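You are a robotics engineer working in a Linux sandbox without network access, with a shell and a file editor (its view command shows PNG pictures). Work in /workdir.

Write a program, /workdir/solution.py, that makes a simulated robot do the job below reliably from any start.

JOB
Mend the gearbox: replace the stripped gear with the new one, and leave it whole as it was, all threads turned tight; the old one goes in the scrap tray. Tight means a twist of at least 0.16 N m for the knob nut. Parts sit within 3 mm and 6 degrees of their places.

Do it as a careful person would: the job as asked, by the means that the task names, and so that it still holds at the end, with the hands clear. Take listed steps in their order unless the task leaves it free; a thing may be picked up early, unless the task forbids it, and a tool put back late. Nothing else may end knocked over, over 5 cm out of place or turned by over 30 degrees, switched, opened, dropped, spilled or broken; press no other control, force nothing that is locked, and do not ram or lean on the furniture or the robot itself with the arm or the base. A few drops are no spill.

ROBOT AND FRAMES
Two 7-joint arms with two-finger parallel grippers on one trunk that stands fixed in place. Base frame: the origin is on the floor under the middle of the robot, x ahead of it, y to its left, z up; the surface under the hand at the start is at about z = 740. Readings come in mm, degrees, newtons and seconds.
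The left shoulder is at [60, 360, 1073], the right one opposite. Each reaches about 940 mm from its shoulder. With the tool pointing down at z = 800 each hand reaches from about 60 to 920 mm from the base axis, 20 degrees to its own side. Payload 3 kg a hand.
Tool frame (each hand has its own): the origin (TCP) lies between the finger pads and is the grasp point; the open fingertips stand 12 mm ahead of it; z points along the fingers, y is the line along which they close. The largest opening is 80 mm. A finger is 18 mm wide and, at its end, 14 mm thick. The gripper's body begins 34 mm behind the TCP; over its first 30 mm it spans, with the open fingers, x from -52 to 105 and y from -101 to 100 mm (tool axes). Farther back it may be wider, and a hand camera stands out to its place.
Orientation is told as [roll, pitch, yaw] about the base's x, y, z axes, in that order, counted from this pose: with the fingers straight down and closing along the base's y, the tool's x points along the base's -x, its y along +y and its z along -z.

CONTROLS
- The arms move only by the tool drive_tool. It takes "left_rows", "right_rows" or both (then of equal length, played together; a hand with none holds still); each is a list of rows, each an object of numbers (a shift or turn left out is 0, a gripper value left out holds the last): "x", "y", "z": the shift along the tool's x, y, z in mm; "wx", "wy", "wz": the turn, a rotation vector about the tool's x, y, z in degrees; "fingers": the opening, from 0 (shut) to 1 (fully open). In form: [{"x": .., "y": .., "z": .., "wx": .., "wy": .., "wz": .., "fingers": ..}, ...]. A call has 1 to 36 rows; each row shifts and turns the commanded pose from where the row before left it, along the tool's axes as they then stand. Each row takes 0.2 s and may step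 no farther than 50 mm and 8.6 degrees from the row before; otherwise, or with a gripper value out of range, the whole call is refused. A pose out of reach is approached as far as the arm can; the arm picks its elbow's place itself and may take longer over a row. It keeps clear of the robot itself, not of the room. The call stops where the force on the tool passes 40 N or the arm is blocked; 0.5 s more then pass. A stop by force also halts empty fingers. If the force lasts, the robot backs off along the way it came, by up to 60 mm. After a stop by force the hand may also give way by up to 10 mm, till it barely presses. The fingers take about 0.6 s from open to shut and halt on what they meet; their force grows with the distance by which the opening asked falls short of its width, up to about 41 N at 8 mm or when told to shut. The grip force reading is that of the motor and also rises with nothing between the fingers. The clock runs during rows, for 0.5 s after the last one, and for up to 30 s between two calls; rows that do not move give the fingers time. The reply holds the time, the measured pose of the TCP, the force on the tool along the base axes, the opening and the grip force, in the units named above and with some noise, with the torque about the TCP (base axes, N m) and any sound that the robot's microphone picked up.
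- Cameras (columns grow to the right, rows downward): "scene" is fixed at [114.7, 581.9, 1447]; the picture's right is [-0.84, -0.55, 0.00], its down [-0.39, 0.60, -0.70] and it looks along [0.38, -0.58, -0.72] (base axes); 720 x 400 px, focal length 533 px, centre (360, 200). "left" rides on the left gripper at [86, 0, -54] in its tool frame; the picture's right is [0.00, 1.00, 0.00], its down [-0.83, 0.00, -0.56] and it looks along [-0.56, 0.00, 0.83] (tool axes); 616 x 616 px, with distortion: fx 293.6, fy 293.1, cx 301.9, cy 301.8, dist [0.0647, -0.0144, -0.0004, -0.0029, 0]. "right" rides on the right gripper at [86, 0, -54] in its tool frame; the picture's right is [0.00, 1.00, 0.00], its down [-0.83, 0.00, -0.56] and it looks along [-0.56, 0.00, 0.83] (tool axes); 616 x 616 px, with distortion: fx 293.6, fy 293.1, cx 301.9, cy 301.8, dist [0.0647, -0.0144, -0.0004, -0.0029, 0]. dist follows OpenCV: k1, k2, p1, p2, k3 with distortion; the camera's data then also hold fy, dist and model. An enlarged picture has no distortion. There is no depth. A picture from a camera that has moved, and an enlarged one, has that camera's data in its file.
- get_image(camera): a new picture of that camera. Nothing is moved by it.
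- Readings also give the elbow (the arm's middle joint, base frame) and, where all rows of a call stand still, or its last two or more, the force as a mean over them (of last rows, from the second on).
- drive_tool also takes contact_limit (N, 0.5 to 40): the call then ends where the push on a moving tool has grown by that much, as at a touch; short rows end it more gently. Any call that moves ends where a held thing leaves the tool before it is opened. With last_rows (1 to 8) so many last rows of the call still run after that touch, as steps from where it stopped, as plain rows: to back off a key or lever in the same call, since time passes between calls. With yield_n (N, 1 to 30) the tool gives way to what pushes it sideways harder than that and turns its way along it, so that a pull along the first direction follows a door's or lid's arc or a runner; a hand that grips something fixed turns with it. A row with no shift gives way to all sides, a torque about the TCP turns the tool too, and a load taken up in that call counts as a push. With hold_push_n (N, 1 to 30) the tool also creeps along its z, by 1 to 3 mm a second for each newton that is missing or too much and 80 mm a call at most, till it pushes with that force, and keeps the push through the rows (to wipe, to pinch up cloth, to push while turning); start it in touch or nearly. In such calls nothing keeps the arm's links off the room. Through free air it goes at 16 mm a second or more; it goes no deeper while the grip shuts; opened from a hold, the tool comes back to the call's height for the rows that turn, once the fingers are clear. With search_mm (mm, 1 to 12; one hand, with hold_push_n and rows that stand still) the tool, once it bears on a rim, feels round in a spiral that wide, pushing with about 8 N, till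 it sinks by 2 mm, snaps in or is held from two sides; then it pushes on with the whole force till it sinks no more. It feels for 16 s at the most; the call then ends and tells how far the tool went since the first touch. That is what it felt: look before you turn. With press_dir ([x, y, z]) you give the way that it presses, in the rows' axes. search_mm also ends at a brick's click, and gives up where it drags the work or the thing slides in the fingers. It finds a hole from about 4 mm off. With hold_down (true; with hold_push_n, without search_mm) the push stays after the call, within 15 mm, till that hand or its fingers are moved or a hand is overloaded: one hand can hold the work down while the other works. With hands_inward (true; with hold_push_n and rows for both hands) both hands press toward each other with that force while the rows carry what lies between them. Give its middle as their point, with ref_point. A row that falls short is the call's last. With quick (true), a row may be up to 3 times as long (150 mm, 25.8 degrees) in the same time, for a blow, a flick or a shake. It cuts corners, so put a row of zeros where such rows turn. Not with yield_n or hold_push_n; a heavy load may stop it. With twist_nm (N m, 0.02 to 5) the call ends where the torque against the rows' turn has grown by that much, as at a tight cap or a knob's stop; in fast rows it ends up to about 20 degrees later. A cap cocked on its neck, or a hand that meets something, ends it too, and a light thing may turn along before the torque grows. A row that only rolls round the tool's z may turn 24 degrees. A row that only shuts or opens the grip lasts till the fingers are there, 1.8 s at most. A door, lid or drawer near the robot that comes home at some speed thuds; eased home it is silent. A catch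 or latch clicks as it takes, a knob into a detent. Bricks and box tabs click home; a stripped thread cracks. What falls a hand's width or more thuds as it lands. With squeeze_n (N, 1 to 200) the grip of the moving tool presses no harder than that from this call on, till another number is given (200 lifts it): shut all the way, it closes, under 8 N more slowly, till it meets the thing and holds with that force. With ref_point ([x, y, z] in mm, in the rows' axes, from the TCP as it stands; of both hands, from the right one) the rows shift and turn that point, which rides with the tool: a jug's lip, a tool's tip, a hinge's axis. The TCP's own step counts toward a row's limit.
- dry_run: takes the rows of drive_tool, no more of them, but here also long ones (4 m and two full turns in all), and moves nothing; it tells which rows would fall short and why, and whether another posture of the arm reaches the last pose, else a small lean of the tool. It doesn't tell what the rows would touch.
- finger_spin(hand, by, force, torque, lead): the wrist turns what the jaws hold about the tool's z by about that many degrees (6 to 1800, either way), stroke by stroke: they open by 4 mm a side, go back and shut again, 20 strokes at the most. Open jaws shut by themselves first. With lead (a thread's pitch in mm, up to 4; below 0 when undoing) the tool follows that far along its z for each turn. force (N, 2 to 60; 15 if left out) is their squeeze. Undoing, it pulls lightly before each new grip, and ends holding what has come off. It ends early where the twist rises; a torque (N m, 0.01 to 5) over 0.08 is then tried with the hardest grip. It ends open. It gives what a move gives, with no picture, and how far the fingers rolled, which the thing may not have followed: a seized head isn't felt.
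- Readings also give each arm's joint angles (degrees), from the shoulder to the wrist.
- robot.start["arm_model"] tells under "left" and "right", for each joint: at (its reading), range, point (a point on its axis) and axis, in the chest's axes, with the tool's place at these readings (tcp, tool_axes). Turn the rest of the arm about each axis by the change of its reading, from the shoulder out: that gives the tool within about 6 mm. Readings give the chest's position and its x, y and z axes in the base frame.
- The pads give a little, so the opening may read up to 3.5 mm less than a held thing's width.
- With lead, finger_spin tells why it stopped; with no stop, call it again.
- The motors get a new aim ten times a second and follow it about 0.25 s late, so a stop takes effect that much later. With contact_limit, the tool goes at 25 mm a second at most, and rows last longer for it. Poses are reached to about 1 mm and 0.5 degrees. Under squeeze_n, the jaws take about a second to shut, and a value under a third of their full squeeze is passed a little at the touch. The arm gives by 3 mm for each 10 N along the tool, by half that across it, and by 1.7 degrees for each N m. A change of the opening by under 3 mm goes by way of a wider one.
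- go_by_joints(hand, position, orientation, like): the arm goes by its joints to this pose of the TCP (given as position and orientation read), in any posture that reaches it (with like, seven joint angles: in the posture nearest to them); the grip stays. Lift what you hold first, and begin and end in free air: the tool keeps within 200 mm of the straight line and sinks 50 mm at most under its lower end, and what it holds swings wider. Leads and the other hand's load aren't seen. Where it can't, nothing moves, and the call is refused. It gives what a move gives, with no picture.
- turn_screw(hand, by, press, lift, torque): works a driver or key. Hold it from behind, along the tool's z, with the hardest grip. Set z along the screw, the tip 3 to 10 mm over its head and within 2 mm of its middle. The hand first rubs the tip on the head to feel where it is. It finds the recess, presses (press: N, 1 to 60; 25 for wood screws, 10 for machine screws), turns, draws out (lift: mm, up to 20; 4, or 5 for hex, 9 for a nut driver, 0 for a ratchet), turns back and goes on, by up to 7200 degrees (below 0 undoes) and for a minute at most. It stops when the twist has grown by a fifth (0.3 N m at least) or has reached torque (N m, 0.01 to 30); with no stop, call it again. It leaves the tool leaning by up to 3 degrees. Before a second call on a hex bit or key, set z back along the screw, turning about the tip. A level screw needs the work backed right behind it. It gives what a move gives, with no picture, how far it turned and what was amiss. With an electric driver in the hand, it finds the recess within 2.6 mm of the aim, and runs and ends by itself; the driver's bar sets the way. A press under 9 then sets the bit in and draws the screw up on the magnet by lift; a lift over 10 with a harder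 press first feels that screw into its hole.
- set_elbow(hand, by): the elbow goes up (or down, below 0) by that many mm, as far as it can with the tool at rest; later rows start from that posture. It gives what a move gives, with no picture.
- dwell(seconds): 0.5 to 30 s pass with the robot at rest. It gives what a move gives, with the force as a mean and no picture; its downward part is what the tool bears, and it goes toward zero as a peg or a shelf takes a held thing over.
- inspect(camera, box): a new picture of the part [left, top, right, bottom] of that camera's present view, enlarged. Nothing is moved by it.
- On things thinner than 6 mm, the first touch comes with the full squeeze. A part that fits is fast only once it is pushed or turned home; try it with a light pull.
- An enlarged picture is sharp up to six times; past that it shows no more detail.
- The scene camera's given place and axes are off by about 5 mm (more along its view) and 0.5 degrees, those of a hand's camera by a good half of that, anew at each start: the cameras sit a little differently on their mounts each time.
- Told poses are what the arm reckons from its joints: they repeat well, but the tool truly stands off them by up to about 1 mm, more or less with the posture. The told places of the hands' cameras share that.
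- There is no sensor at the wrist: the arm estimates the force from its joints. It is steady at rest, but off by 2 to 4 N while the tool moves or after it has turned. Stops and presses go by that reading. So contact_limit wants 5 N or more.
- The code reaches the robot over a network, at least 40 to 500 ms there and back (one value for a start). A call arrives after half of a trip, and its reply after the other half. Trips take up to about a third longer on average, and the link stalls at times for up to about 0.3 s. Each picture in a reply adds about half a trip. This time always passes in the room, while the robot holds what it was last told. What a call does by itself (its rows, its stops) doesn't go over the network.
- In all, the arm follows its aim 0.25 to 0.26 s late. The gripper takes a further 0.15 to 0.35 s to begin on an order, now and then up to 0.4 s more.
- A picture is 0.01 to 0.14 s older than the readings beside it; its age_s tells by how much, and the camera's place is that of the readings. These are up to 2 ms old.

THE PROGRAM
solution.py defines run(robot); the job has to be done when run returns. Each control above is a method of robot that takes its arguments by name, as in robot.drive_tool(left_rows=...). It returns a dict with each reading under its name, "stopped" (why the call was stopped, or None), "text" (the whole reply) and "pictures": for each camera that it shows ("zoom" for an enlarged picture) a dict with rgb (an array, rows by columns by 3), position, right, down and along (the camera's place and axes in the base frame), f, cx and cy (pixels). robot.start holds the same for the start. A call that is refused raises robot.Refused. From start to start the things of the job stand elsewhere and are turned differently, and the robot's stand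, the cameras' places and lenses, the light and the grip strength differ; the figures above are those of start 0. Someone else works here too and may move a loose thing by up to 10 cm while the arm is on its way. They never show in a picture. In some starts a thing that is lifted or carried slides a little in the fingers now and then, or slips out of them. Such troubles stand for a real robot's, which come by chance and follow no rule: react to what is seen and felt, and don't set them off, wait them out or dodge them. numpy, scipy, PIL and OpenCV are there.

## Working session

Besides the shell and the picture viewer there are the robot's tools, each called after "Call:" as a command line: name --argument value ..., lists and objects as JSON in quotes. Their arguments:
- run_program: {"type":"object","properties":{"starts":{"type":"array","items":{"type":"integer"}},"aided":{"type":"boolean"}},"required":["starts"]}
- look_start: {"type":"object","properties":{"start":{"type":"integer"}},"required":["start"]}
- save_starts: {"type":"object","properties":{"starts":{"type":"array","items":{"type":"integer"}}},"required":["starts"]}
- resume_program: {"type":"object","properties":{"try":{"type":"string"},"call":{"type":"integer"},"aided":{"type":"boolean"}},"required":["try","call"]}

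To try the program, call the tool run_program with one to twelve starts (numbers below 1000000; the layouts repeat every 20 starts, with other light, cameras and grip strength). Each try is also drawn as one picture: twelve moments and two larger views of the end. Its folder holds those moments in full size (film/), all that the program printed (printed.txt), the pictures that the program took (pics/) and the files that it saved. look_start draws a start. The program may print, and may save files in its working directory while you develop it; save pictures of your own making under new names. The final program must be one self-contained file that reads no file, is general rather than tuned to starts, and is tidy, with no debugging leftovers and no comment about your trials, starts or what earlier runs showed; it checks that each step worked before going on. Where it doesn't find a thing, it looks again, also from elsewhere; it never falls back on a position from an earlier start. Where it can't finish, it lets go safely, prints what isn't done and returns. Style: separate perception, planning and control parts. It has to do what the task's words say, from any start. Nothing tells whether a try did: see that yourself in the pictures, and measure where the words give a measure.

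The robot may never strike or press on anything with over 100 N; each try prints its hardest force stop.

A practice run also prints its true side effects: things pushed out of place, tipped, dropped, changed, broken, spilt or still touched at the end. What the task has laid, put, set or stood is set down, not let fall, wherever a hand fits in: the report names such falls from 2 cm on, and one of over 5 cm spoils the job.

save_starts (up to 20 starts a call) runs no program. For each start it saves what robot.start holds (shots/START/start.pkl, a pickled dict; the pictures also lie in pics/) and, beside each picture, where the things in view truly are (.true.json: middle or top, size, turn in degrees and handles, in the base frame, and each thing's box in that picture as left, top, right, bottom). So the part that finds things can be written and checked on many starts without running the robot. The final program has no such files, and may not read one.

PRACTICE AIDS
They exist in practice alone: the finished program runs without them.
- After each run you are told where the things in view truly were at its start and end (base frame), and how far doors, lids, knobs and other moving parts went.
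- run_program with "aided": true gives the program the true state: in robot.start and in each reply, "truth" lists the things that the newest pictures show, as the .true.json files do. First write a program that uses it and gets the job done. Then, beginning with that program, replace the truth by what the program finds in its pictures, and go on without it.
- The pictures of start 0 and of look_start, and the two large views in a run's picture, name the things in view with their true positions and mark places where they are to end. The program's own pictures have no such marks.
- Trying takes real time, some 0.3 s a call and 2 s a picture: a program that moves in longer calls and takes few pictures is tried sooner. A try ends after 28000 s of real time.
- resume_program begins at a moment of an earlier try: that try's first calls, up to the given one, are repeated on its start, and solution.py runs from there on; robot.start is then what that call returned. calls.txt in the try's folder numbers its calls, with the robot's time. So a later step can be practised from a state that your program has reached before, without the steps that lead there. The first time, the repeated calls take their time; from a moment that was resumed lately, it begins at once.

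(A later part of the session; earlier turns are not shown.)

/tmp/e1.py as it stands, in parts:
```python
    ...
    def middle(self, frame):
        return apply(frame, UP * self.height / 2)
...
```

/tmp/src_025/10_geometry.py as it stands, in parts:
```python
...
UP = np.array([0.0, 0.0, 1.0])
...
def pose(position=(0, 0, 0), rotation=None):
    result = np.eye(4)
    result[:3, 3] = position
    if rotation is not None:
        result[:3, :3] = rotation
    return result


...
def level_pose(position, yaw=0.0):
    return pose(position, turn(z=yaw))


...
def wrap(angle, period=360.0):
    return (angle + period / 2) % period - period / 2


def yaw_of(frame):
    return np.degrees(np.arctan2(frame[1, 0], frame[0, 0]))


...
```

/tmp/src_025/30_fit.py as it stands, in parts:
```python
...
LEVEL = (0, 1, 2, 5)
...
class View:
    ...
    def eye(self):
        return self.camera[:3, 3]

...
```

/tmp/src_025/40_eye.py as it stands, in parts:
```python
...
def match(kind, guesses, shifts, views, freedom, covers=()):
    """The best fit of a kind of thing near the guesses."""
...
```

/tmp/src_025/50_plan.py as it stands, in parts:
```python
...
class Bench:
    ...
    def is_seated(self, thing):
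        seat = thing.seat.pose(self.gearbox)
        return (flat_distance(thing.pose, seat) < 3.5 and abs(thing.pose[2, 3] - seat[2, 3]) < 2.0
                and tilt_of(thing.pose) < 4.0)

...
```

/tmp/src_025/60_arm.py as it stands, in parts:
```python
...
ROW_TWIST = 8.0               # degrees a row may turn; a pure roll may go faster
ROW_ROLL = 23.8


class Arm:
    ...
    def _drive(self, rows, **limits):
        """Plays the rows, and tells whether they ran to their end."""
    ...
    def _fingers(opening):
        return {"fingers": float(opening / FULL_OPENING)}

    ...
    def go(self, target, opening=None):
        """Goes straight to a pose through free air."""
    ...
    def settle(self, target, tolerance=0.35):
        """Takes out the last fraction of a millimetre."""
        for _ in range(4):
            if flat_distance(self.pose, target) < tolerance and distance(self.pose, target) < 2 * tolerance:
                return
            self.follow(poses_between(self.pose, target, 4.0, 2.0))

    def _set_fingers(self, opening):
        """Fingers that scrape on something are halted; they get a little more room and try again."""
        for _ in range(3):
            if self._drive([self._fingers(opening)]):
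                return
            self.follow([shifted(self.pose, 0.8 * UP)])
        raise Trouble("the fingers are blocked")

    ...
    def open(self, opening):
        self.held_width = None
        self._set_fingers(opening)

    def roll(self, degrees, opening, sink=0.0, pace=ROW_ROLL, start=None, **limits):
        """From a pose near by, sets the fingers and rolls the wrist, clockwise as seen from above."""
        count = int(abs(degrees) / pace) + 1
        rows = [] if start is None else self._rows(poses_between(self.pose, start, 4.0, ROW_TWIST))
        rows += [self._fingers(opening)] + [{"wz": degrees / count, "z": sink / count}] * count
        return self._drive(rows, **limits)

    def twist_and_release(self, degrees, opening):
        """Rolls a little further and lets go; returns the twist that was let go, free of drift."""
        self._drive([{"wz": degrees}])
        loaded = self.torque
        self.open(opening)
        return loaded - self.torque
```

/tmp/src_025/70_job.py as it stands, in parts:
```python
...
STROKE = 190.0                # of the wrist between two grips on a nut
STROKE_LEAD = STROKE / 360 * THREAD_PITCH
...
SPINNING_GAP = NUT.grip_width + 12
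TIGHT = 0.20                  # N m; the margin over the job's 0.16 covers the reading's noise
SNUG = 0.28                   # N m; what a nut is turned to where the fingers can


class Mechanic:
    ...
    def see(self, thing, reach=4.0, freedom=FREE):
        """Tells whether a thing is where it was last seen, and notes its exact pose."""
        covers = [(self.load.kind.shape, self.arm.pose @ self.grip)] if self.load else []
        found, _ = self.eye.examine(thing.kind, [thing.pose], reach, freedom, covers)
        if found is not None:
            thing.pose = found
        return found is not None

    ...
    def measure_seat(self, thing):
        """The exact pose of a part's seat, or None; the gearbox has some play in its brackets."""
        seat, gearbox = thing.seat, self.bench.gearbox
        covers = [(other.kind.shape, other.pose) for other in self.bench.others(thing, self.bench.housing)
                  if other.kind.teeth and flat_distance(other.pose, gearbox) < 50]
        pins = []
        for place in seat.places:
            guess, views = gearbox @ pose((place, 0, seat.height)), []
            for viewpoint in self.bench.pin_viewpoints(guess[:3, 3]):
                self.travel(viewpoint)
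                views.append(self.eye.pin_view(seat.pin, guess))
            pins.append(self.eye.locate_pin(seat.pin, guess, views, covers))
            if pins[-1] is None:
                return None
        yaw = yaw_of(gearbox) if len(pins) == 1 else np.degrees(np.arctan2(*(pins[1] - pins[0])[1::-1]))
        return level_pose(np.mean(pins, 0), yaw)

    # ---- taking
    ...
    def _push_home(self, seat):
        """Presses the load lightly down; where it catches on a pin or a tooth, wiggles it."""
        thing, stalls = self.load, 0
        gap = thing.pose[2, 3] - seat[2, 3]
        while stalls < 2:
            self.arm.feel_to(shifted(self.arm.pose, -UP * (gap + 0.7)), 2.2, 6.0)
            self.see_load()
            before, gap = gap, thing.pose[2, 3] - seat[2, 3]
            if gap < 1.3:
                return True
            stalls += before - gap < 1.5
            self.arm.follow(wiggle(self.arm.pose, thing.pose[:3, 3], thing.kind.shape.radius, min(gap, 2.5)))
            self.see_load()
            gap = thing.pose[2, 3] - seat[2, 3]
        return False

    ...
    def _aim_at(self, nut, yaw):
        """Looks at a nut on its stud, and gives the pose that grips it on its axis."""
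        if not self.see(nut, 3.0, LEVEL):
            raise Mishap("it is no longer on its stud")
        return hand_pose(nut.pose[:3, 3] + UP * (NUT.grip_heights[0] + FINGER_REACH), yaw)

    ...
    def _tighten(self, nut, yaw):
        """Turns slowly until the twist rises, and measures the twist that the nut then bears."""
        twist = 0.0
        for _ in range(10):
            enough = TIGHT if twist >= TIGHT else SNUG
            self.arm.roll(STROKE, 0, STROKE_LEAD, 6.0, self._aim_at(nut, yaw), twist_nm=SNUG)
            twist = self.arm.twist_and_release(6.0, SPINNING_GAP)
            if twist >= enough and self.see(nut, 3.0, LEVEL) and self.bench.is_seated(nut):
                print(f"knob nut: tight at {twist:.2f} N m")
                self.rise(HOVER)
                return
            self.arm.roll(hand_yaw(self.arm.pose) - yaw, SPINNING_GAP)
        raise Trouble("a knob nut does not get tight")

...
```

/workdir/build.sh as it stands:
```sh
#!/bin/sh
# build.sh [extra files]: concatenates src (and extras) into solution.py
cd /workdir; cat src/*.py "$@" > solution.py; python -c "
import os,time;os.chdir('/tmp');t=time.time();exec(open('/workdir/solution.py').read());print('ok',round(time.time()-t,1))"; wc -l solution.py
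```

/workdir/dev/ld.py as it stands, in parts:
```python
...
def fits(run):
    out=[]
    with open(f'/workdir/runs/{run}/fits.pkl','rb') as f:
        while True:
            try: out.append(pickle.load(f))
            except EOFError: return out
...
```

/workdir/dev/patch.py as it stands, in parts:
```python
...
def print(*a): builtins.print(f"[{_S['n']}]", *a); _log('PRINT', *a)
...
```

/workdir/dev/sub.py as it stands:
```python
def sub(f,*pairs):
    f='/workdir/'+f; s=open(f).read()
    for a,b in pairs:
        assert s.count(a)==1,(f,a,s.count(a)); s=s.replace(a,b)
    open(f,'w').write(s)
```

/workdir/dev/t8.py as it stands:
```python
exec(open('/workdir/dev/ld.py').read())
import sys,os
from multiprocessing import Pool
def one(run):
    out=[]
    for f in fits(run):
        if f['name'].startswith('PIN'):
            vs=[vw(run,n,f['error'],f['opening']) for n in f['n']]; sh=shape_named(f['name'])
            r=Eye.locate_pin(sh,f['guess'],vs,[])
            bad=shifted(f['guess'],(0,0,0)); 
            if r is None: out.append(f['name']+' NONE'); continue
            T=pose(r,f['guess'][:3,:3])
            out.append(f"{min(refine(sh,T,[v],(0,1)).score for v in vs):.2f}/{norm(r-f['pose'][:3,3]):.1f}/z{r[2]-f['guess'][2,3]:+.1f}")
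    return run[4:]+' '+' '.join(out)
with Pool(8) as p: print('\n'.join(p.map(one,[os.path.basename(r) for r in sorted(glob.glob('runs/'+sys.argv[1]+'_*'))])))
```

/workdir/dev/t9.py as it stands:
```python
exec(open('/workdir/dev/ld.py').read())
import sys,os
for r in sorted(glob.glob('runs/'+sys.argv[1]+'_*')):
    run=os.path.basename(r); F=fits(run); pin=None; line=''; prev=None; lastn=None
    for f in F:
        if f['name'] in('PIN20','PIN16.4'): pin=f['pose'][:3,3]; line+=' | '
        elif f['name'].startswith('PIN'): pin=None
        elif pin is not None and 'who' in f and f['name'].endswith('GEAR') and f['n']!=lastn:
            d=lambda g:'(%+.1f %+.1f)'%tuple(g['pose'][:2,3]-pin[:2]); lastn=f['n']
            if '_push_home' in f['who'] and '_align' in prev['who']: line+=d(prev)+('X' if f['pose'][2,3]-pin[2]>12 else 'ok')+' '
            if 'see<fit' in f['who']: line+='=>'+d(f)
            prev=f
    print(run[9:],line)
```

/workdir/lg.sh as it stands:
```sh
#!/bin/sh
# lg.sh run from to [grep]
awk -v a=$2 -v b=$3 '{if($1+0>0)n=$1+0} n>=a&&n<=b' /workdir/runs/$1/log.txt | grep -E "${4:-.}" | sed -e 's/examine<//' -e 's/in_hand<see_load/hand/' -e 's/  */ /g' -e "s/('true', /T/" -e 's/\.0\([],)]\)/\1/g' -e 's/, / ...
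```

Call:
resume_program --try "025_start42" --call 441

```text
start 42: the program ran to its end; ended at 967 s after 202 calls; force stops 0; side effects: none; picture: runs/027_start42/film.png
truly, at the start (base frame, mm): blue gear middle [463.0, 124.0, 789.0], turned -90.0 degrees; new gear middle [466.0, 307.0, 759.0], turned 30.0 degrees; orange gear middle [463.0, 64.0, 812.0], turned -90.0 degrees; gearbox cover middle [463.0, 100.0, 813.0], turned -90.0 degrees; knob nut middle [463.0, 180.0, 824.0], turned -90.0 degrees; knob nut middle [463.0, 20.0, 824.0], turned -90.0 degrees; stripped gear middle [463.0, 95.0, 799.0], turned -90.0 degrees; scrap tray top [478.0, -135.0, 754.0], turned -90.0 degrees; scrap tray middle [478.0, -135.0, 763.0], turned -90.0 degrees; gearbox leaflet middle [704.0, 105.0, 873.0], turned -93.0 degrees; gearbox base middle [463.0, 100.0, 786.0], turned -90.0 degrees; controller leaflet middle [932.0, -205.0, 873.0], turned -90.0 degrees; gearbox repair board middle [428.0, 100.0, 751.0], turned -90.0 degrees
truly, at the end (base frame, mm): blue gear middle [463.0, 124.0, 789.0], turned -90.0 degrees; new gear middle [463.0, 95.0, 799.0], turned 28.0 degrees; orange gear middle [463.0, 64.0, 812.0], turned -90.0 degrees; gearbox cover middle [463.0, 100.0, 813.0], turned -90.0 degrees; knob nut middle [463.0, 180.0, 824.0], turned -2.0 degrees; knob nut middle [463.0, 20.0, 824.0], turned 35.0 degrees; stripped gear middle [477.0, -135.0, 763.0], turned -90.0 degrees; scrap tray top [478.0, -135.0, 754.0], turned -90.0 degrees; gearbox base middle [463.0, 100.0, 786.0], turned -90.0 degrees; gearbox repair board middle [428.0, 100.0, 751.0], turned -90.0 degrees; scrap tray middle [478.0, -135.0, 763.0], turned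 -90.0 degrees; gearbox leaflet middle [704.0, 105.0, 873.0], turned -93.0 degrees; black patch lead middle [548.0, -643.0, 743.0]; black patch plug middle [649.0, -598.0, 746.0], turned -90.0 degrees
seen True [462.   20.1 816.4] -2.3
[-0.19, -0.19, -0.19, -0.2, -0.17, -0.21]
1 squeeze 4 w 24.9 [-0.05, 0.04, -0.02, -0.14] free -0.14 nut turned -0.1
1 squeeze 8 w 24.9 [-0.12, -0.15, -0.2, -0.03] free -0.12 nut turned -0.1
1 squeeze 12 w 24.8 [0.06, 0.05, -0.05, 0.21] free 0.03 nut turned 0.2
1 squeeze 16 w 24.6 [-0.24, -0.07, -0.07, 0.21] free 0.01 nut turned 0.2
1 squeeze 20 w 24.6 [-0.04, 0.04, 0.21, 0.29] free 0.16 nut turned 0.2
-1 squeeze 8 w 24.1 [-0.03, -0.09, -0.12, -0.35] free -0.31 nut turned -0.5
-1 squeeze 12 w 23.8 [0.08, -0.02, -0.05, -0.15] free -0.04 nut turned -0.4
-1 squeeze 16 w 23.8 [-0.02, -0.11, 0.03, -0.07] free -0.04 nut turned -0.7
-1 squeeze 20 w 23.8 [-0.02, 0.05, 0.02, -0.12] free -0.19 nut turned -0.5
-1 squeeze 25 w 23.8 [-0.01, 0.17, -0.14, 0.07] free 0.01 nut turned -0.8
-1 squeeze 200 w 25.2 [-0.05, -0.22, -0.06, 0.0] free 0.03 nut turned 4.3
-1 squeeze 200 w 23.7 [-0.19, -0.19, -0.34, -0.32] free -0.32 nut turned 11.1
```

```bash
cd /workdir; cat > dev/t12.py <<'EOF'
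import re,sys,glob,ast
for d in sorted(glob.glob(f'runs/{sys.argv[1]}_start*')):
    L=open(d+'/log.txt').read().split('\n'); out=[];prev=None
    for i,l in enumerate(L):
        m=re.match(r'\d+ \S+ (\S+) (\[.*?\]) (\[.*?\]) F (\[.*?\]) Tz (\S+) w (\S+) g (\S+)',l)
        if 'tight at' in l: out.append('|')
        if not m: continue
        if m[1].startswith('twist_and_release'): prev=m
        if m[1].startswith('_set_fingers<open<twist'):
            yaw=ast.literal_eval(prev[3])[2]; g=prev[7]
            out.append(f"{(5-yaw)%360:.0f}:{float(prev[5])-float(m[5]):.2f}(fz{ast.literal_eval(prev[4])[2]-ast.literal_eval(m[4])[2]:.0f})")
    print(d[5:],'g',g,*out)
EOF
python dev/t12.py 025; grep -ho "{.*}" runs/025_start*/log.txt | sort | uniq -c | sort -rn | head
```

```text
025_start40 g 38.6 197:-0.03(fz-0) 98:0.65(fz-0) | 33:0.00(fz0) 196:0.02(fz2) 50:0.24(fz0) 8:0.47(fz-1) |
025_start41 g 42.7 196:0.05(fz-0) 92:0.79(fz-0) | 196:0.10(fz-2) 42:0.46(fz1) |
025_start42 g 28.9 91:0.02(fz1) 60:0.14(fz0) 30:0.37(fz-0) | 167:0.26(fz0) 11:0.25(fz-0) |
025_start43 g 31.3 190:0.12(fz-0) 7:0.17(fz1) 196:0.57(fz5) | 196:0.17(fz1) 196:0.43(fz3) |
025_start44 g 41.6 196:0.37(fz-1) | 196:0.31(fz-0) |
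025_start45 g 29.3 196:-0.05(fz1) 33:0.40(fz-0) | 173:0.35(fz1) |
025_start46 g 34.8 62:0.03(fz-0) 111:-0.03(fz-0) 60:0.11(fz-1) 24:0.36(fz-1) | 80:0.00(fz-1) 119:0.03(fz-0) 6:0.23(fz-0) 196:0.13(fz0) 6:0.21(fz-0) 196:0.12(fz0) 6:0.36(fz-2) |
025_start47 g 34.5 141:0.05(fz0) 56:0.27(fz-0) 39:0.54(fz1) | 197:0.04(fz2) 100:0.30(fz-0) |
025_start48 g 33.1 196:-0.30(fz1) 195:0.43(fz0) | 196:0.33(fz2) |
025_start49 g 44.8 196:0.15(fz2) 196:0.12(fz0) 6:0.34(fz0) | 185:0.47(fz-1) |
```

```bash
cd /workdir; W=150 ./lg.sh 025_start44 352 365 ; W=150 ./lg.sh 025_start44 418 431; W=150 ./lg.sh 025_start48 346 364;  W=150 ./lg.sh 025_start48 422 432
```

```text
352 roll<screw_on<persist [461.9,231.1,831.7] [0.1,0.2,5.5] F [-0.9,-1.2,-2.9] Tz 0.01 w 36.9 g 0.0 
353 FIT see<_aim_at NUT [462.88,231.26,816.15] y-64.5 t0.0 s0.91
354 roll<screw_on<persist [462.8,230.4,831.2] [-0.1,0,174.3] F [-0.1,-7.6,-3.5] Tz -0.44 w 24.6 g 23.7 
355 roll<screw_on<persist [463.4,231.1,831.1] [0.2,-0.1,5.7] F [1.1,0,-2.3] Tz -0.08 w 36.6 g 0.0 
356 FIT see<_aim_at NUT [462.9,231.24,815.37] y-73.3 t0.0 s0.90
357 roll<screw_on<persist [462.6,230.4,831] [0,0,174.6] F [0.7,-4.3,0] Tz -0.17 w 25.5 g 24.4 
358 roll<screw_on<persist [462.3,231.8,829.7] [-0.2,0.1,5.5] F [0,-1.2,-1] Tz -0.08 w 36.3 g 0.1 
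359 FIT see<_aim_at NUT [462.64,231.16,814.99] y-82.8 t0.0 s0.90
360 FIT see<_aim_at NUT [462.72,231.2,814.93] y-82.7 t0.0 s0.89
361 roll<_tighten<screw_on [463.3,230.3,830.7] [0.1,0.1,175.1] F [-0.7,-2.4,-1] Tz -0.01 w 24.9 g 41.8 
362 twist_and_release<_tighten<screw_on [463.2,230,831.4] [-0.2,0.1,169.3] F [-0.3,-5.8,-2.3] Tz 0.07 w 25.2 g 42.0 
363 _set_fingers<open<twist_and_release [463.3,230,830.3] [-0.1,0,168.7] F [0.7,-2.3,-1.1] Tz -0.3 w 36.0 g 0.0 
364 FIT see<_tighten NUT [463.49,230.98,815.01] y-65.4 t0.0 s0.90
PRINT knob nut: tight at 0.37 N m
365 go<rise<_tighten [463.4,230.7,863] [-0.1,0.1,168.8] F [-0.5,-1.9,-2.2] Tz -0.18 w 36.0 g 0.0 
===== 365 screw the second knob nut tight
418 roll<screw_on<persist [462.7,71.4,831.6] [0.4,0.1,5.3] F [0.1,-0.9,1.4] Tz 0.03 w 36.9 g 0.2 
419 FIT see<_aim_at NUT [462.72,71.16,816.17] y-62.8 t0.0 s0.91
420 roll<screw_on<persist [462.7,70.2,831.3] [-0.2,0.1,174.8] F [3.2,-2.4,0] Tz -0.09 w 23.7 g 21.2 
421 roll<screw_on<persist [462.7,70.7,830.9] [-0.1,0,5.8] F [-0.3,-0.5,3] Tz -0.13 w 36.6 g 0.0 
422 FIT see<_aim_at NUT [462.65,71.3,815.53] y-63.8 t0.0 s0.90
423 roll<screw_on<persist [463,70.6,830.8] [0,-0.1,174.3] F [3,-6.2,-2] Tz -0.06 w 23.7 g 20.9 
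424 roll<screw_on<persist [462.4,71.4,831] [-0.1,-0.1,5.3] F [1,-0.4,0] Tz -0.1 w 36.6 g 0.1 
425 FIT see<_aim_at NUT [462.67,71.2,814.75] y-64.8 t0.0 s0.90
426 FIT see<_aim_at NUT [462.66,71.19,814.82] y-64.7 t0.0 s0.90
427 roll<_tighten<screw_on [463.8,70.4,830.6] [0.1,0.2,174.8] F [3.2,-3,-0.2] Tz 0.01 w 23.4 g 42.5 
428 twist_and_release<_tighten<screw_on [463.8,70.3,830.6] [0.2,0,168.7] F [2.1,-5.9,-1.6] Tz 0.2 w 23.4 g 41.6 
429 _set_fingers<open<twist_and_release [464,70.3,830.5] [0.2,-0.1,168.7] F [1.7,-0.2,-1.5] Tz -0.11 w 36.6 g 0.0 
430 FIT see<_tighten NUT [462.83,71.39,814.94] y-70.6 t0.0 s0.89
PRINT knob nut: tight at 0.31 N m
431 go<rise<_tighten [462.4,71,861.9] [0.2,-0.1,168.7] F [1.2,0.6,-2.2] Tz -0.18 w 36.6 g 0.0 
===== 431 check the finished work
346 roll<screw_on<persist [563.4,130.7,832] [-0.1,0.3,5.5] F [0.6,-0.8,0.9] Tz 0.12 w 36.9 g 0.0 
347 FIT see<_aim_at NUT [562.96,131.03,816.87] y-78.9 t0.0 s0.92
348 roll<screw_on<persist [563.1,130.2,831.9] [0,0.2,174.3] F [-0.6,2.3,-2.6] Tz 0.01 w 23.9 g 16.3 
349 roll<screw_on<persist [562.9,131.9,831.3] [-0.1,-0.1,6.1] F [1.2,-0.4,-0.6] Tz 0.06 w 36.9 g 0.0 
350 FIT see<_aim_at NUT [563.23,130.87,816.25] y-79.7 t0.0 s0.92
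351 roll<screw_on<persist [562.7,130.1,831.9] [0,0.1,174.2] F [-1.5,6.3,-0.2] Tz 0.13 w 25.0 g 19.5 
352 roll<screw_on<persist [563.1,130.3,831.3] [0.3,-0.1,5.7] F [1.2,-0.5,0] Tz 0.21 w 36.9 g 0.0 
353 FIT see<_aim_at NUT [563.1,130.74,816.12] y-89.0 t0.0 s0.92
354 FIT see<_aim_at NUT [563.02,130.82,815.86] y-88.9 t0.0 s0.92
355 roll<_tighten<screw_on [563.3,130.5,831.3] [0,0,174.3] F [-4.5,3.9,-0.4] Tz -0.02 w 24.7 g 33.4 
356 twist_and_release<_tighten<screw_on [563.2,130.5,831.6] [0.1,0,168.5] F [-6.4,5.6,0] Tz -0.24 w 23.9 g 32.9 
357 _set_fingers<open<twist_and_release [563.2,130.6,831.3] [0.1,0,168.5] F [-4.5,6.2,-0.9] Tz 0.06 w 35.9 g 0.1 
358 roll<_tighten<screw_on [562.4,131,831.9] [0,0,4.9] F [-1.4,1,1.1] Tz -0.06 w 35.9 g 0.1 
359 FIT see<_aim_at NUT [564.01,130.93,815.3] y-89.9 t0.0 s0.92
360 roll<_tighten<screw_on [564.9,130.2,831.2] [0.1,0,174.7] F [-2.6,4.7,-2.6] Tz -0.16 w 23.9 g 33.0 
361 twist_and_release<_tighten<screw_on [564.8,130.1,831.2] [0,0,170] F [-0.1,4.9,-4.5] Tz 0.35 w 23.7 g 32.9 
362 _set_fingers<open<twist_and_release [564.7,130.1,831.3] [0,0.1,168.8] F [-2.5,4.9,-4.9] Tz -0.08 w 36.7 g 0.0 
363 FIT see<_tighten NUT [564.29,130.79,815.17] y-97.5 t0.0 s0.92
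PRINT knob nut: tight at 0.43 N m
364 go<rise<_tighten [564.9,130.7,863] [0,0.1,168.8] F [-3.5,4.5,-3.1] Tz 0.16 w 36.7 g 0.0 
===== 364 screw the second knob nut tight
422 roll<screw_on<persist [563.1,-28.6,831.8] [-0.1,-0.2,5.9] F [0.7,2.4,0.4] Tz 0.02 w 36.4 g 0.2 
423 FIT see<_aim_at NUT [563.14,-28.74,816.15] y-82.7 t0.0 s0.90
424 roll<screw_on<persist [563.5,-29.3,831.1] [-0.2,-0.1,174.5] F [-4.3,5.4,-1.2] Tz 0.14 w 25.2 g 19.8 
425 roll<screw_on<persist [563.2,-28.9,830.8] [0.1,0.2,5.4] F [-0.1,1.4,1.6] Tz 0.09 w 36.4 g 0.1 
426 FIT see<_aim_at NUT [563.1,-28.7,815.79] y-94.4 t0.0 s0.91
427 FIT see<_aim_at NUT [563.11,-28.77,815.73] y-94.4 t0.0 s0.91
428 roll<_tighten<screw_on [563.3,-29.4,831.7] [-0.1,0.1,175.6] F [-2.5,4.7,-3.1] Tz 0.59 w 23.7 g 32.9 
429 twist_and_release<_tighten<screw_on [563.2,-29.4,831.7] [-0.1,-0.1,169.3] F [-1.2,1.1,-3.6] Tz 0.45 w 23.9 g 33.1 
430 _set_fingers<open<twist_and_release [563.4,-29.5,831.5] [0,-0.1,169.3] F [-3.6,5.4,-5.7] Tz 0.12 w 36.7 g 0.1 
431 FIT see<_tighten NUT [563.74,-28.75,815.27] y-81.3 t0.0 s0.90
PRINT knob nut: tight at 0.33 N m
432 go<rise<_tighten [562.7,-28.8,863.3] [0,-0.1,168.8] F [-5,6.8,-2.2] Tz 0.19 w 36.7 g 0.0 
===== 432 check the finished work
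```

```bash
cd /workdir; cat > dev/mkprobe.py <<'EOF'
import sys
exec(open('/workdir/dev/ld.py').read())
sv=[f for f in fits(sys.argv[1]) if f['name']=='survey'][0]
open('dev/probe2.py','w').write(f'''

def run(robot):
    robot.start = dict(robot.start, pictures=robot.get_image(camera='left')['pictures'])
    m = Mechanic(robot); arm = m.arm; m.eye.mount_error = np.array({sv['error'].tolist()}); m.eye.gains = np.array({sv['gains'].tolist()})
    nut = m.bench.nuts[1]; nut.pose = pose(arm.pose[:3, 3] - UP * 16)
    ok = m.see(nut, 6.0, LEVEL); print('seen', ok, nut.pose[:3, 3].round(1), round(wrap(yaw_of(nut.pose), 30), 1))
    def tz():
        return robot.dwell(seconds=1.0)['left_ft_torque'][2]
'''+open(sys.argv[2]).read())
EOF
cat > dev/pb1.txt <<'EOF'
    for sq in (4, 4, 8, 8, 12, 12, 16, 20, 25, 30):
        arm.go(m._aim_at(nut, -60)); arm.settle(m._aim_at(nut, -60))
        y0 = yaw_of(nut.pose)
        arm.go(m._aim_at(nut, -60 + wrap(y0 + 15 + 60, 30)))
        arm._drive([{'fingers': 0.0}] + [{'z': 0.0}] * 8, squeeze_n=sq); ts = [tz()]; ws = [arm.opening]
        for k in range(3):
            arm._drive([{'wz': 2.0}] * 2); ts.append(tz()); ws.append(arm.opening)
        arm.open(SPINNING_GAP); d = tz()
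        m.see(nut, 3.0, LEVEL)
        print('squeeze', sq, 'w', ws, ts, 'free', d, 'nut turned', round(wrap(y0 - yaw_of(nut.pose) - 6, 30) + 6, 1))
EOF
python dev/mkprobe.py 025_start44 dev/pb1.txt; ./build.sh dev/probe2.py
```

```text
ok 0.5
1881 solution.py
```

Call:
resume_program --try "025_start44" --call 364

```text
start 44: the program ran to its end; ended at 724 s after 184 calls; force stops 0; side effects: none; picture: runs/028_start44/film.png
truly, at the start (base frame, mm): blue gear middle [463.0, 174.0, 789.0], turned -90.0 degrees; new gear middle [469.0, 359.0, 759.0], turned 168.0 degrees; orange gear middle [463.0, 114.0, 812.0], turned -90.0 degrees; gearbox cover middle [463.0, 150.0, 813.0], turned -90.0 degrees; knob nut middle [463.0, 230.0, 824.0], turned -90.0 degrees; knob nut middle [463.0, 70.0, 824.0], turned -90.0 degrees; stripped gear middle [463.0, 145.0, 799.0], turned -90.0 degrees; scrap tray top [478.0, -85.0, 754.0], turned -90.0 degrees; scrap tray middle [478.0, -85.0, 763.0], turned -90.0 degrees; gearbox leaflet middle [705.0, 75.0, 873.0], turned -94.0 degrees; gearbox base middle [463.0, 150.0, 786.0], turned -90.0 degrees; gearbox repair board middle [428.0, 150.0, 751.0], turned -90.0 degrees
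truly, at the end (base frame, mm): blue gear middle [464.0, 175.0, 789.0], turned -90.0 degrees; new gear middle [464.0, 146.0, 799.0], turned 167.0 degrees; orange gear middle [463.0, 115.0, 812.0], turned -91.0 degrees; gearbox cover middle [463.0, 151.0, 813.0], turned -90.0 degrees; knob nut middle [464.0, 231.0, 824.0], turned -17.0 degrees; knob nut middle [389.0, 15.0, 758.0], turned -67.0 degrees; stripped gear middle [478.0, -85.0, 763.0], turned -90.0 degrees; scrap tray top [478.0, -84.0, 754.0], turned -90.0 degrees; gearbox base middle [463.0, 151.0, 786.0], turned -90.0 degrees; gearbox repair board middle [428.0, 151.0, 751.0], turned -90.0 degrees; gearbox leaflet middle [705.0, 75.0, 873.0], turned -94.0 degrees; scrap tray middle [478.0, -84.0, 763.0], turned -90.0 degrees; black patch lead middle [548.0, -593.0, 743.0]; black patch plug middle [649.0, -548.0, 746.0], turned -90.0 degrees; black patch plug middle [649.0, -638.0, 746.0], turned -90.0 degrees; red patch lead middle [548.0, -738.0, 743.0]
seen True [463.7 231.1 815. ] -5.5
squeeze 4 w [25.5, 25.8, 25.8, 25.8] [-0.16, 0.02, -0.19, -0.07] free -0.04 nut turned -0.0
squeeze 4 w [25.5, 25.8, 25.8, 25.8] [-0.18, -0.08, -0.01, -0.13] free -0.17 nut turned 0.0
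squeeze 8 w [25.2, 25.5, 25.8, 25.8] [-0.11, 0.02, -0.3, -0.27] free -0.23 nut turned -0.0
squeeze 8 w [25.5, 25.8, 25.8, 25.8] [-0.09, -0.2, -0.01, -0.18] free -0.15 nut turned 0.0
squeeze 12 w [25.2, 25.5, 25.8, 25.5] [-0.06, -0.03, -0.14, -0.14] free -0.21 nut turned 0.1
squeeze 12 w [25.2, 25.5, 25.5, 25.8] [-0.19, 0.06, -0.07, 0.07] free -0.01 nut turned 0.2
squeeze 16 w [25.2, 25.5, 25.5, 25.5] [-0.15, -0.08, -0.18, -0.02] free -0.09 nut turned 0.3
squeeze 20 w [25.2, 25.2, 25.5, 25.5] [0.02, -0.08, -0.08, -0.03] free 0.02 nut turned 0.3
squeeze 25 w [25.2, 25.2, 25.2, 25.5] [-0.11, 0.04, -0.04, 0.07] free -0.11 nut turned 0.5
squeeze 30 w [25.2, 25.2, 25.5, 25.5] [-0.05, 0.05, -0.14, -0.12] free -0.12 nut turned 0.6
```

```bash
cd /workdir; cat > dev/pb2.txt <<'EOF'
    arm.go(m._aim_at(nut, 5)); arm.settle(m._aim_at(nut, 5))
    y0 = yaw_of(nut.pose); print('nut yaw', round(y0, 1))
    for rep in range(36):
        yaw = 5 - 5 * rep
        arm.go(m._aim_at(nut, yaw)); arm.settle(m._aim_at(nut, yaw)); y0 = yaw_of(nut.pose)
        arm._drive([{'fingers': 0.0}]); w0 = arm.opening; t0 = arm.torque
        arm._drive([{'wz': 5.0}] * 2); w1 = arm.opening; t1 = arm.torque; t2 = tz()
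        arm.open(SPINNING_GAP); t3 = arm.torque
        m.see(nut, 3.0, LEVEL)
        print(yaw, w0, w1, f'{t1 - t3:.2f} {t2 - t3:.2f}', round(wrap(y0 - yaw_of(nut.pose) - 6, 30) + 6, 1), end=' | ')
EOF
python dev/mkprobe.py 025_start42 dev/pb2.txt; ./build.sh dev/probe2.py
```

```text
ok 0.3
1881 solution.py
```

Call:
resume_program --try "025_start42" --call 441

```text
start 42: the program ran to its end; ended at 974 s after 390 calls; force stops 0; side effects: none; picture: runs/029_start42/film.png
truly, at the start (base frame, mm): blue gear middle [463.0, 124.0, 789.0], turned -90.0 degrees; new gear middle [466.0, 307.0, 759.0], turned 30.0 degrees; orange gear middle [463.0, 64.0, 812.0], turned -90.0 degrees; gearbox cover middle [463.0, 100.0, 813.0], turned -90.0 degrees; knob nut middle [463.0, 180.0, 824.0], turned -90.0 degrees; knob nut middle [463.0, 20.0, 824.0], turned -90.0 degrees; stripped gear middle [463.0, 95.0, 799.0], turned -90.0 degrees; scrap tray top [478.0, -135.0, 754.0], turned -90.0 degrees; scrap tray middle [478.0, -135.0, 763.0], turned -90.0 degrees; gearbox leaflet middle [704.0, 105.0, 873.0], turned -93.0 degrees; gearbox base middle [463.0, 100.0, 786.0], turned -90.0 degrees; controller leaflet middle [932.0, -205.0, 873.0], turned -90.0 degrees; gearbox repair board middle [428.0, 100.0, 751.0], turned -90.0 degrees
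truly, at the end (base frame, mm): blue gear middle [463.0, 125.0, 789.0], turned -91.0 degrees; new gear middle [462.0, 96.0, 799.0], turned 27.0 degrees; orange gear middle [462.0, 65.0, 812.0], turned -90.0 degrees; gearbox cover middle [463.0, 101.0, 813.0], turned -90.0 degrees; knob nut middle [463.0, 181.0, 824.0], turned -3.0 degrees; knob nut middle [462.0, 21.0, 824.0], turned -39.0 degrees; stripped gear middle [477.0, -135.0, 763.0], turned -90.0 degrees; scrap tray top [477.0, -135.0, 754.0], turned -90.0 degrees; gearbox base middle [463.0, 101.0, 786.0], turned -90.0 degrees; gearbox repair board middle [428.0, 100.0, 751.0], turned -90.0 degrees; scrap tray middle [477.0, -135.0, 763.0], turned -90.0 degrees; gearbox leaflet middle [704.0, 105.0, 873.0], turned -93.0 degrees; black patch lead middle [548.0, -643.0, 743.0]; black patch plug middle [649.0, -598.0, 746.0], turned -90.0 degrees
seen True [462.   20.1 816.4] -2.3
nut yaw -2.3
5 24.1 24.9 0.47 0.13 4.1 | 0 24.4 25.3 0.32 0.21 0.5 | -5 24.8 25.3 0.18 0.05 0.4 | -10 25.2 25.3 0.34 0.20 0.2 | -15 25.2 25.1 0.13 0.10 0.1 | -20 25.2 24.6 0.14 0.03 -0.2 | -25 25.1 24.1 0.02 -0.06 -0.4 | -30 24.6 23.7 0.37 0.17 0.8 | -35 24.1 23.7 0.33 0.26 4.3 | -40 23.8 24.1 0.47 0.14 0.7 | -45 23.6 23.6 0.57 0.19 8.4 | -50 23.8 24.3 0.33 0.29 0.4 | -55 23.7 24.8 0.42 0.22 0.7 | -60 24.3 25.1 0.27 0.13 0.2 | -65 24.8 25.3 0.39 0.17 0.2 | -70 25.1 25.3 0.16 0.08 0.0 | -75 25.3 25.1 0.21 0.14 -0.1 | -80 25.2 24.6 0.13 0.03 -0.0 | -85 24.9 24.0 0.10 -0.09 -0.1 | -90 24.8 23.7 0.23 0.12 0.1 | -95 24.1 24.0 0.41 0.27 0.5 | -100 23.7 24.6 0.28 0.24 0.5 | -105 24.0 25.1 0.43 0.27 0.4 | -110 24.6 25.3 0.28 0.21 0.3 | -115 24.9 25.2 0.25 0.15 0.1 | -120 25.1 25.1 0.14 0.22 0.0 | -125 25.3 25.1 0.11 0.02 -0.1 | -130 25.1 24.3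 0.11 0.00 -0.1 | -135 24.8 23.7 0.00 0.12 -0.2 | -140 24.4 23.7 0.53 0.20 0.7 | -145 23.7 24.1 0.46 0.40 0.5 | -150 23.7 24.4 0.53 0.28 2.6 | -155 24.0 25.1 0.43 0.19 0.3 | -160 24.4 25.2 0.33 0.23 0.1 | -165 24.9 25.2 0.23 0.06 0.1 | -170 25.1 25.1 0.22 0.13 0.0 |
```

```bash
cd /workdir; python dev/t8.py 025 | tail -45 | cut -c1-160; python dev/t9.py 025 | cut -c1-200
```

```text
start40 0.84/0.0/z-0.3 0.85/0.0/z+0.0 0.78/0.0/z-0.5 0.80/0.0/z+0.2 0.74/0.0/z-0.1 0.77/0.0/z-0.4
start41 0.89/0.0/z+0.2 0.86/0.0/z+0.4 0.80/0.0/z+0.4 0.82/0.0/z-0.3 0.75/0.0/z+0.2 0.76/0.0/z-0.0
start42 0.90/0.0/z-0.4 0.88/0.0/z-0.2 0.85/0.0/z-0.1 0.80/0.0/z-0.7 0.78/0.0/z-0.6 0.79/0.0/z-0.0
start43 0.92/0.0/z+0.0 0.89/0.0/z+0.5 0.83/0.0/z-0.3 0.83/0.0/z+0.1 0.77/0.0/z-0.4 0.78/0.0/z+0.3
start44 0.86/0.0/z-0.4 0.88/0.0/z+0.2 0.82/0.0/z-0.4 0.83/0.0/z-0.1 0.76/0.0/z-0.7 0.77/0.0/z+0.1
start45 0.88/0.0/z+0.2 0.89/0.0/z+0.2 0.84/0.0/z-0.4 0.84/0.0/z-0.0 0.75/0.0/z-0.4 0.79/0.0/z-0.2
start46 0.81/0.0/z-0.0 0.81/0.0/z+0.2 0.72/0.0/z-0.2 0.77/0.0/z-0.5 0.70/0.0/z-0.5 0.72/0.0/z+0.1
start47 0.84/0.0/z-1.4 0.89/0.0/z+0.1 0.79/0.0/z-0.3 0.82/0.0/z+0.3 0.77/0.0/z-0.2 0.77/0.0/z-0.1
start48 0.89/0.0/z-0.2 0.89/0.0/z+0.8 0.85/0.0/z-0.4 0.84/0.0/z+0.5 0.78/0.0/z-0.4 0.79/0.0/z-0.5
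start49 0.91/0.0/z+0.4 0.91/0.0/z+0.1 0.83/0.0/z-0.4 0.85/0.0/z-0.0 0.75/0.0/z-0.3 0.79/0.0/z-0.1
40  | (-0.2 +0.3)ok =>(+0.1 +0.2) | (+0.6 +0.2)ok =>(+0.1 -0.1)
41  | (-0.1 -0.0)ok =>(+0.1 -0.1) | (+0.3 +0.2)ok =>(+0.0 -0.1)
42  | (-0.1 +0.2)X =>(+0.3 +0.7) | (+0.2 +0.1)ok =>(+0.4 +0.1)
43  | (-0.3 +0.1)ok =>(+0.5 +0.0) | (-0.1 +0.2)ok =>(+0.1 +0.0)
44  | (-0.2 -0.0)X =>(-0.4 -0.4) | (-0.2 +0.2)ok =>(-0.2 +0.1)
45  | (+0.1 -0.1)X =>(+0.1 -0.3) | (+0.1 -0.1)ok =>(+0.0 -0.2)
46  | (+0.2 +0.1)X =>(+0.4 +0.0) | (-0.1 +0.4)X =>(+0.0 -0.2)
47  | (+0.4 -0.3)X (+0.2 +0.3)ok (+0.8 +0.2)X (+0.8 +0.6)ok =>(+0.7 +0.1) | (+0.4 -0.3)ok =>(+0.3 -0.1)
48  | (-0.2 -0.2)ok =>(+0.3 -0.1) | (+0.4 +0.3)ok =>(-0.2 +0.1)
49  | (-0.3 -0.1)ok =>(+0.3 -0.2) | (-0.0 -0.2)ok =>(+0.1 -0.2)
```

```bash
cd /workdir; python - <<'EOF'
exec(open('dev/sub.py').read())
sub('src/70_job.py',
('''TIGHT = 0.20                  # N m; the margin over the job's 0.16 covers the reading's noise
SNUG = 0.28                   # N m; what a nut is turned to where the fingers can
''','''TIGHT = 0.22                  # N m; the margin over the job's 0.16 covers the reading's noise
TIGHTENING_SQUEEZE = 32.0     # N; the fingers slip on the knob before they can harm the thread
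TRIAL_TURNS = (9.0,) * 5      # short turns, in each of which the twist is measured
'''),
('''        return level_pose(np.mean(pins, 0), yaw)
''','''        middle = np.mean(pins, 0)
        return level_pose((*middle[:2], (middle[2] + seat.pose(gearbox)[2, 3]) / 2), yaw)
'''),
("if gap < 1.3:","if gap < 1.6:"),
('''        """Turns slowly until the twist rises, and measures the twist that the nut then bears."""
        twist = 0.0
        for _ in range(10):
            enough = TIGHT if twist >= TIGHT else SNUG
            self.arm.roll(STROKE, 0, STROKE_LEAD, 6.0, self._aim_at(nut, yaw), twist_nm=SNUG)
            twist = self.arm.twist_and_release(6.0, SPINNING_GAP)
            if twist >= enough and self.see(nut, 3.0, LEVEL) and self.bench.is_seated(nut):
                print(f"knob nut: tight at {twist:.2f} N m")
''','''        """Turns slowly until the twist rises; the nut is tight once two short turns both measure so."""
        for _ in range(10):
            self.arm.roll(STROKE - sum(TRIAL_TURNS), 0, STROKE_LEAD / 2, 6.0, self._aim_at(nut, yaw),
                          twist_nm=1.3 * TIGHT, squeeze_n=TIGHTENING_SQUEEZE)
            twist = sorted(self.arm.measure_twist(angle, TIGHTENING_SQUEEZE, SPINNING_GAP) for angle in TRIAL_TURNS)[-2]
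            if twist >= TIGHT and self.see(nut, 3.0, LEVEL) and self.bench.is_seated(nut):
                print(f"A knob nut is tight: it bears at least {twist:.2f} N m.")
'''))
sub('src/60_arm.py',
('''    def twist_and_release(self, degrees, opening):
        """Rolls a little further and lets go; returns the twist that was let go, free of drift."""
        self._drive([{"wz": degrees}])
        loaded = self.torque
''','''    def measure_twist(self, degrees, squeeze, opening):
        """Grips, rolls a little and lets go; returns the twist that was let go, free of drift."""
        self.roll(degrees, 0, pace=5.0, squeeze_n=squeeze)
        loaded = self.torque
'''),
("if self._drive([self._fingers(opening)]):","if self._drive([self._fingers(opening)], squeeze_n=FULL_SQUEEZE):"),
("ROW_ROLL = 23.8\n","ROW_ROLL = 23.8\nFULL_SQUEEZE = 200            # lifts any limit that was set before\n"))
EOF
sed -i "s/twist_and_release/roll<measure_twist/; s/_set_fingers<open<twist/_set_fingers<open<measure/; s/'tight at'/'is tight'/" dev/t12.py
grep -n "=====" runs/025_start46/log.txt runs/025_start42/log.txt| tail -30 | grep screw;  python dev/mkresume.py 025_start42 372 11 -1; ./build.sh dev/patch.py dev/resume.py
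```

```text
runs/025_start46/log.txt:319:===== 311 screw the first knob nut tight
runs/025_start46/log.txt:399:===== 390 screw the second knob nut tight
runs/025_start42/log.txt:305:===== 299 screw the first knob nut tight
runs/025_start42/log.txt:379:===== 372 screw the second knob nut tight
[0] ok 0.3
1973 solution.py
```

Call:
resume_program --try "025_start42" --call 372

```text
start 42: the program ran to its end; ended at 645 s after 75 calls; force stops 0; side effects: none; picture: runs/030_start42/film.png
truly, at the start (base frame, mm): blue gear middle [463.0, 124.0, 789.0], turned -90.0 degrees; new gear middle [466.0, 307.0, 759.0], turned 30.0 degrees; orange gear middle [463.0, 64.0, 812.0], turned -90.0 degrees; gearbox cover middle [463.0, 100.0, 813.0], turned -90.0 degrees; knob nut middle [463.0, 180.0, 824.0], turned -90.0 degrees; knob nut middle [463.0, 20.0, 824.0], turned -90.0 degrees; stripped gear middle [463.0, 95.0, 799.0], turned -90.0 degrees; scrap tray top [478.0, -135.0, 754.0], turned -90.0 degrees; scrap tray middle [478.0, -135.0, 763.0], turned -90.0 degrees; gearbox leaflet middle [704.0, 105.0, 873.0], turned -93.0 degrees; gearbox base middle [463.0, 100.0, 786.0], turned -90.0 degrees; controller leaflet middle [932.0, -205.0, 873.0], turned -90.0 degrees; gearbox repair board middle [428.0, 100.0, 751.0], turned -90.0 degrees
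truly, at the end (base frame, mm): blue gear middle [463.0, 124.0, 789.0], turned -89.0 degrees; new gear middle [463.0, 95.0, 799.0], turned 28.0 degrees; orange gear middle [463.0, 64.0, 812.0], turned -89.0 degrees; gearbox cover middle [464.0, 101.0, 813.0], turned -90.0 degrees; knob nut middle [463.0, 180.0, 824.0], turned -3.0 degrees; knob nut middle [463.0, 20.0, 824.0], turned -26.0 degrees; stripped gear middle [478.0, -135.0, 763.0], turned -90.0 degrees; scrap tray top [478.0, -135.0, 754.0], turned -90.0 degrees; gearbox base middle [463.0, 100.0, 786.0], turned -90.0 degrees; gearbox repair board middle [428.0, 100.0, 751.0], turned -90.0 degrees; scrap tray middle [478.0, -135.0, 763.0], turned -90.0 degrees; gearbox leaflet middle [704.0, 105.0, 873.0], turned -93.0 degrees; black patch lead middle [548.0, -643.0, 743.0]; black patch plug middle [649.0, -598.0, 746.0], turned -90.0 degrees
[71] A knob nut is tight: it bears at least 0.41 N m.
[72] The gearbox is mended, and the stripped gear lies in the scrap tray.
```

```bash
cd /workdir; python dev/t12.py 030; W=130 ./lg.sh 030_start42 44 72 'roll<_tighten|FIT'; python dev/mkresume.py 025_start49 $(grep "screw the first" runs/025_start49/log.txt | cut -d' ' -f2) 10 -1 "LAST = 11"; grep "screw the first" runs/025_start49/log.txt; ./build.sh dev/patch.py dev/resume.py
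```

```text
030_start42 g 29.0 154:0.25(fz1) 163:0.16(fz-0) 172:0.32(fz0) 180:0.52(fz-0) 190:0.41(fz0) |
46 FIT see<_aim_at NUT [462.53,20.46,818.78] y-33.3 t0.0 s0.92
49 FIT see<_aim_at NUT [461.87,19.97,818.36] y-42.2 t0.0 s0.94
52 FIT see<_aim_at NUT [462.61,19.62,817.69] y-52.2 t0.0 s0.93
55 FIT see<_aim_at NUT [462.56,19.98,817.21] y-62.6 t0.0 s0.93
58 FIT see<_aim_at NUT [462.14,20.01,816.64] y-74.2 t0.0 s0.92
59 FIT see<_aim_at NUT [462.17,20.16,816.83] y-73.6 t0.0 s0.93
60 roll<_tighten<screw_on [462.9,20.5,831.7] [-0.3,0.2,-140.1] F [3.3,0.2,1.1] Tz 0.1 w 23.7 g 28.9 
71 FIT see<_tighten NUT [462.63,20.87,816.41] y-76.2 t0.0 s0.90
===== 289 screw the first knob nut tight
[0] ok 0.3
1973 solution.py
```

Call:
resume_program --try "025_start49" --call 289

```text
start 49: the program ran to its end; ended at 856 s after 163 calls; force stops 0; side effects: none; picture: runs/031_start49/film.png
truly, at the start (base frame, mm): blue gear middle [463.0, 124.0, 789.0], turned -90.0 degrees; new gear middle [445.0, 229.0, 759.0], turned 95.0 degrees; orange gear middle [463.0, 64.0, 812.0], turned -90.0 degrees; gearbox cover middle [463.0, 100.0, 813.0], turned -90.0 degrees; knob nut middle [463.0, 180.0, 824.0], turned -90.0 degrees; knob nut middle [463.0, 20.0, 824.0], turned -90.0 degrees; stripped gear middle [463.0, 95.0, 799.0], turned -90.0 degrees; scrap tray top [478.0, -135.0, 754.0], turned -90.0 degrees; gearbox leaflet middle [706.0, 175.0, 873.0], turned -91.0 degrees; gearbox base middle [463.0, 100.0, 786.0], turned -90.0 degrees; scrap tray middle [478.0, -135.0, 763.0], turned -90.0 degrees; gearbox repair board middle [428.0, 100.0, 751.0], turned -90.0 degrees
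truly, at the end (base frame, mm): blue gear middle [463.0, 123.0, 789.0], turned -90.0 degrees; new gear middle [463.0, 94.0, 799.0], turned 95.0 degrees; orange gear middle [462.0, 63.0, 812.0], turned -89.0 degrees; gearbox cover middle [463.0, 100.0, 813.0], turned -90.0 degrees; knob nut middle [463.0, 179.0, 824.0], turned 0.0 degrees; knob nut middle [462.0, 19.0, 824.0], turned -24.0 degrees; stripped gear middle [478.0, -135.0, 763.0], turned -91.0 degrees; scrap tray top [478.0, -135.0, 754.0], turned -90.0 degrees; gearbox base middle [463.0, 99.0, 786.0], turned -90.0 degrees; gearbox repair board middle [428.0, 100.0, 751.0], turned -90.0 degrees; scrap tray middle [478.0, -135.0, 763.0], turned -90.0 degrees; gearbox leaflet middle [706.0, 175.0, 873.0], turned -91.0 degrees; black patch lead middle [548.0, -643.0, 743.0]; black patch plug middle [649.0, -598.0, 746.0], turned -90.0 degrees
[70] A knob nut is tight: it bears at least 0.23 N m.
[159] A knob nut is tight: it bears at least 0.40 N m.
[160] The gearbox is mended, and the stripped gear lies in the scrap tray.
```

```bash
cd /workdir; python dev/t12.py 031; W=150 ./lg.sh 031_start49 52 72 'roll<_tighten|FIT';  W=150 ./lg.sh 031_start49 128 162 'roll<_tighten|FIT'
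```

```text
031_start49 g 28.5 154:0.09(fz-0) 163:0.00(fz-0) 172:0.23(fz0) 181:0.23(fz1) 190:0.16(fz0) | 112:0.01(fz0) 120:0.00(fz-0) 129:-0.03(fz0) 138:0.08(fz0) 147:0.06(fz0) 31:0.15(fz-0) 40:0.25(fz1) 49:0.51(fz0) 58:0.40(fz1) 67:0.19(fz2) |
54 FIT see<_aim_at NUT [461.75,178.8,817.07] y-70.3 t0.0 s0.94
57 FIT see<_aim_at NUT [461.82,178.84,816.44] y-80.8 t0.0 s0.92
58 FIT see<_aim_at NUT [461.82,178.83,816.49] y-80.8 t0.0 s0.92
59 roll<_tighten<screw_on [462.6,179.5,832.5] [0,0.3,-140.5] F [3.1,0.1,-7.2] Tz -0.02 w 25.2 g 26.3 
70 FIT see<_tighten NUT [461.99,179.29,815.83] y-80.8 t0.0 s0.91
130 FIT see<_aim_at NUT [461.18,18.48,816.91] y-56.3 t0.0 s0.91
133 FIT see<_aim_at NUT [461.52,18.44,816.55] y-68.1 t0.0 s0.93
134 FIT see<_aim_at NUT [461.52,18.47,816.55] y-68.1 t0.0 s0.93
135 roll<_tighten<screw_on [462.2,18.9,831.6] [-0.1,0.2,-97.4] F [-0.4,-1,-6.4] Tz 0.03 w 23.5 g 30.1 STOP row 21 : the torque grew by the amount aske
146 roll<_tighten<screw_on [462.8,19.7,831.8] [0,0.1,5.5] F [0,0.1,0.9] Tz 0.1 w 36.7 g 0.1 
147 FIT see<_aim_at NUT [461.35,18.41,816.31] y-65.0 t0.0 s0.93
148 roll<_tighten<screw_on [460.8,19.3,831.7] [0.1,0.1,-17.4] F [0.5,0,-1.8] Tz -0.04 w 23.8 g 24.5 STOP row 8 : the torque grew by the amount asked; 
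159 FIT see<_tighten NUT [461.35,18.77,815.98] y-74.9 t0.0 s0.93
```

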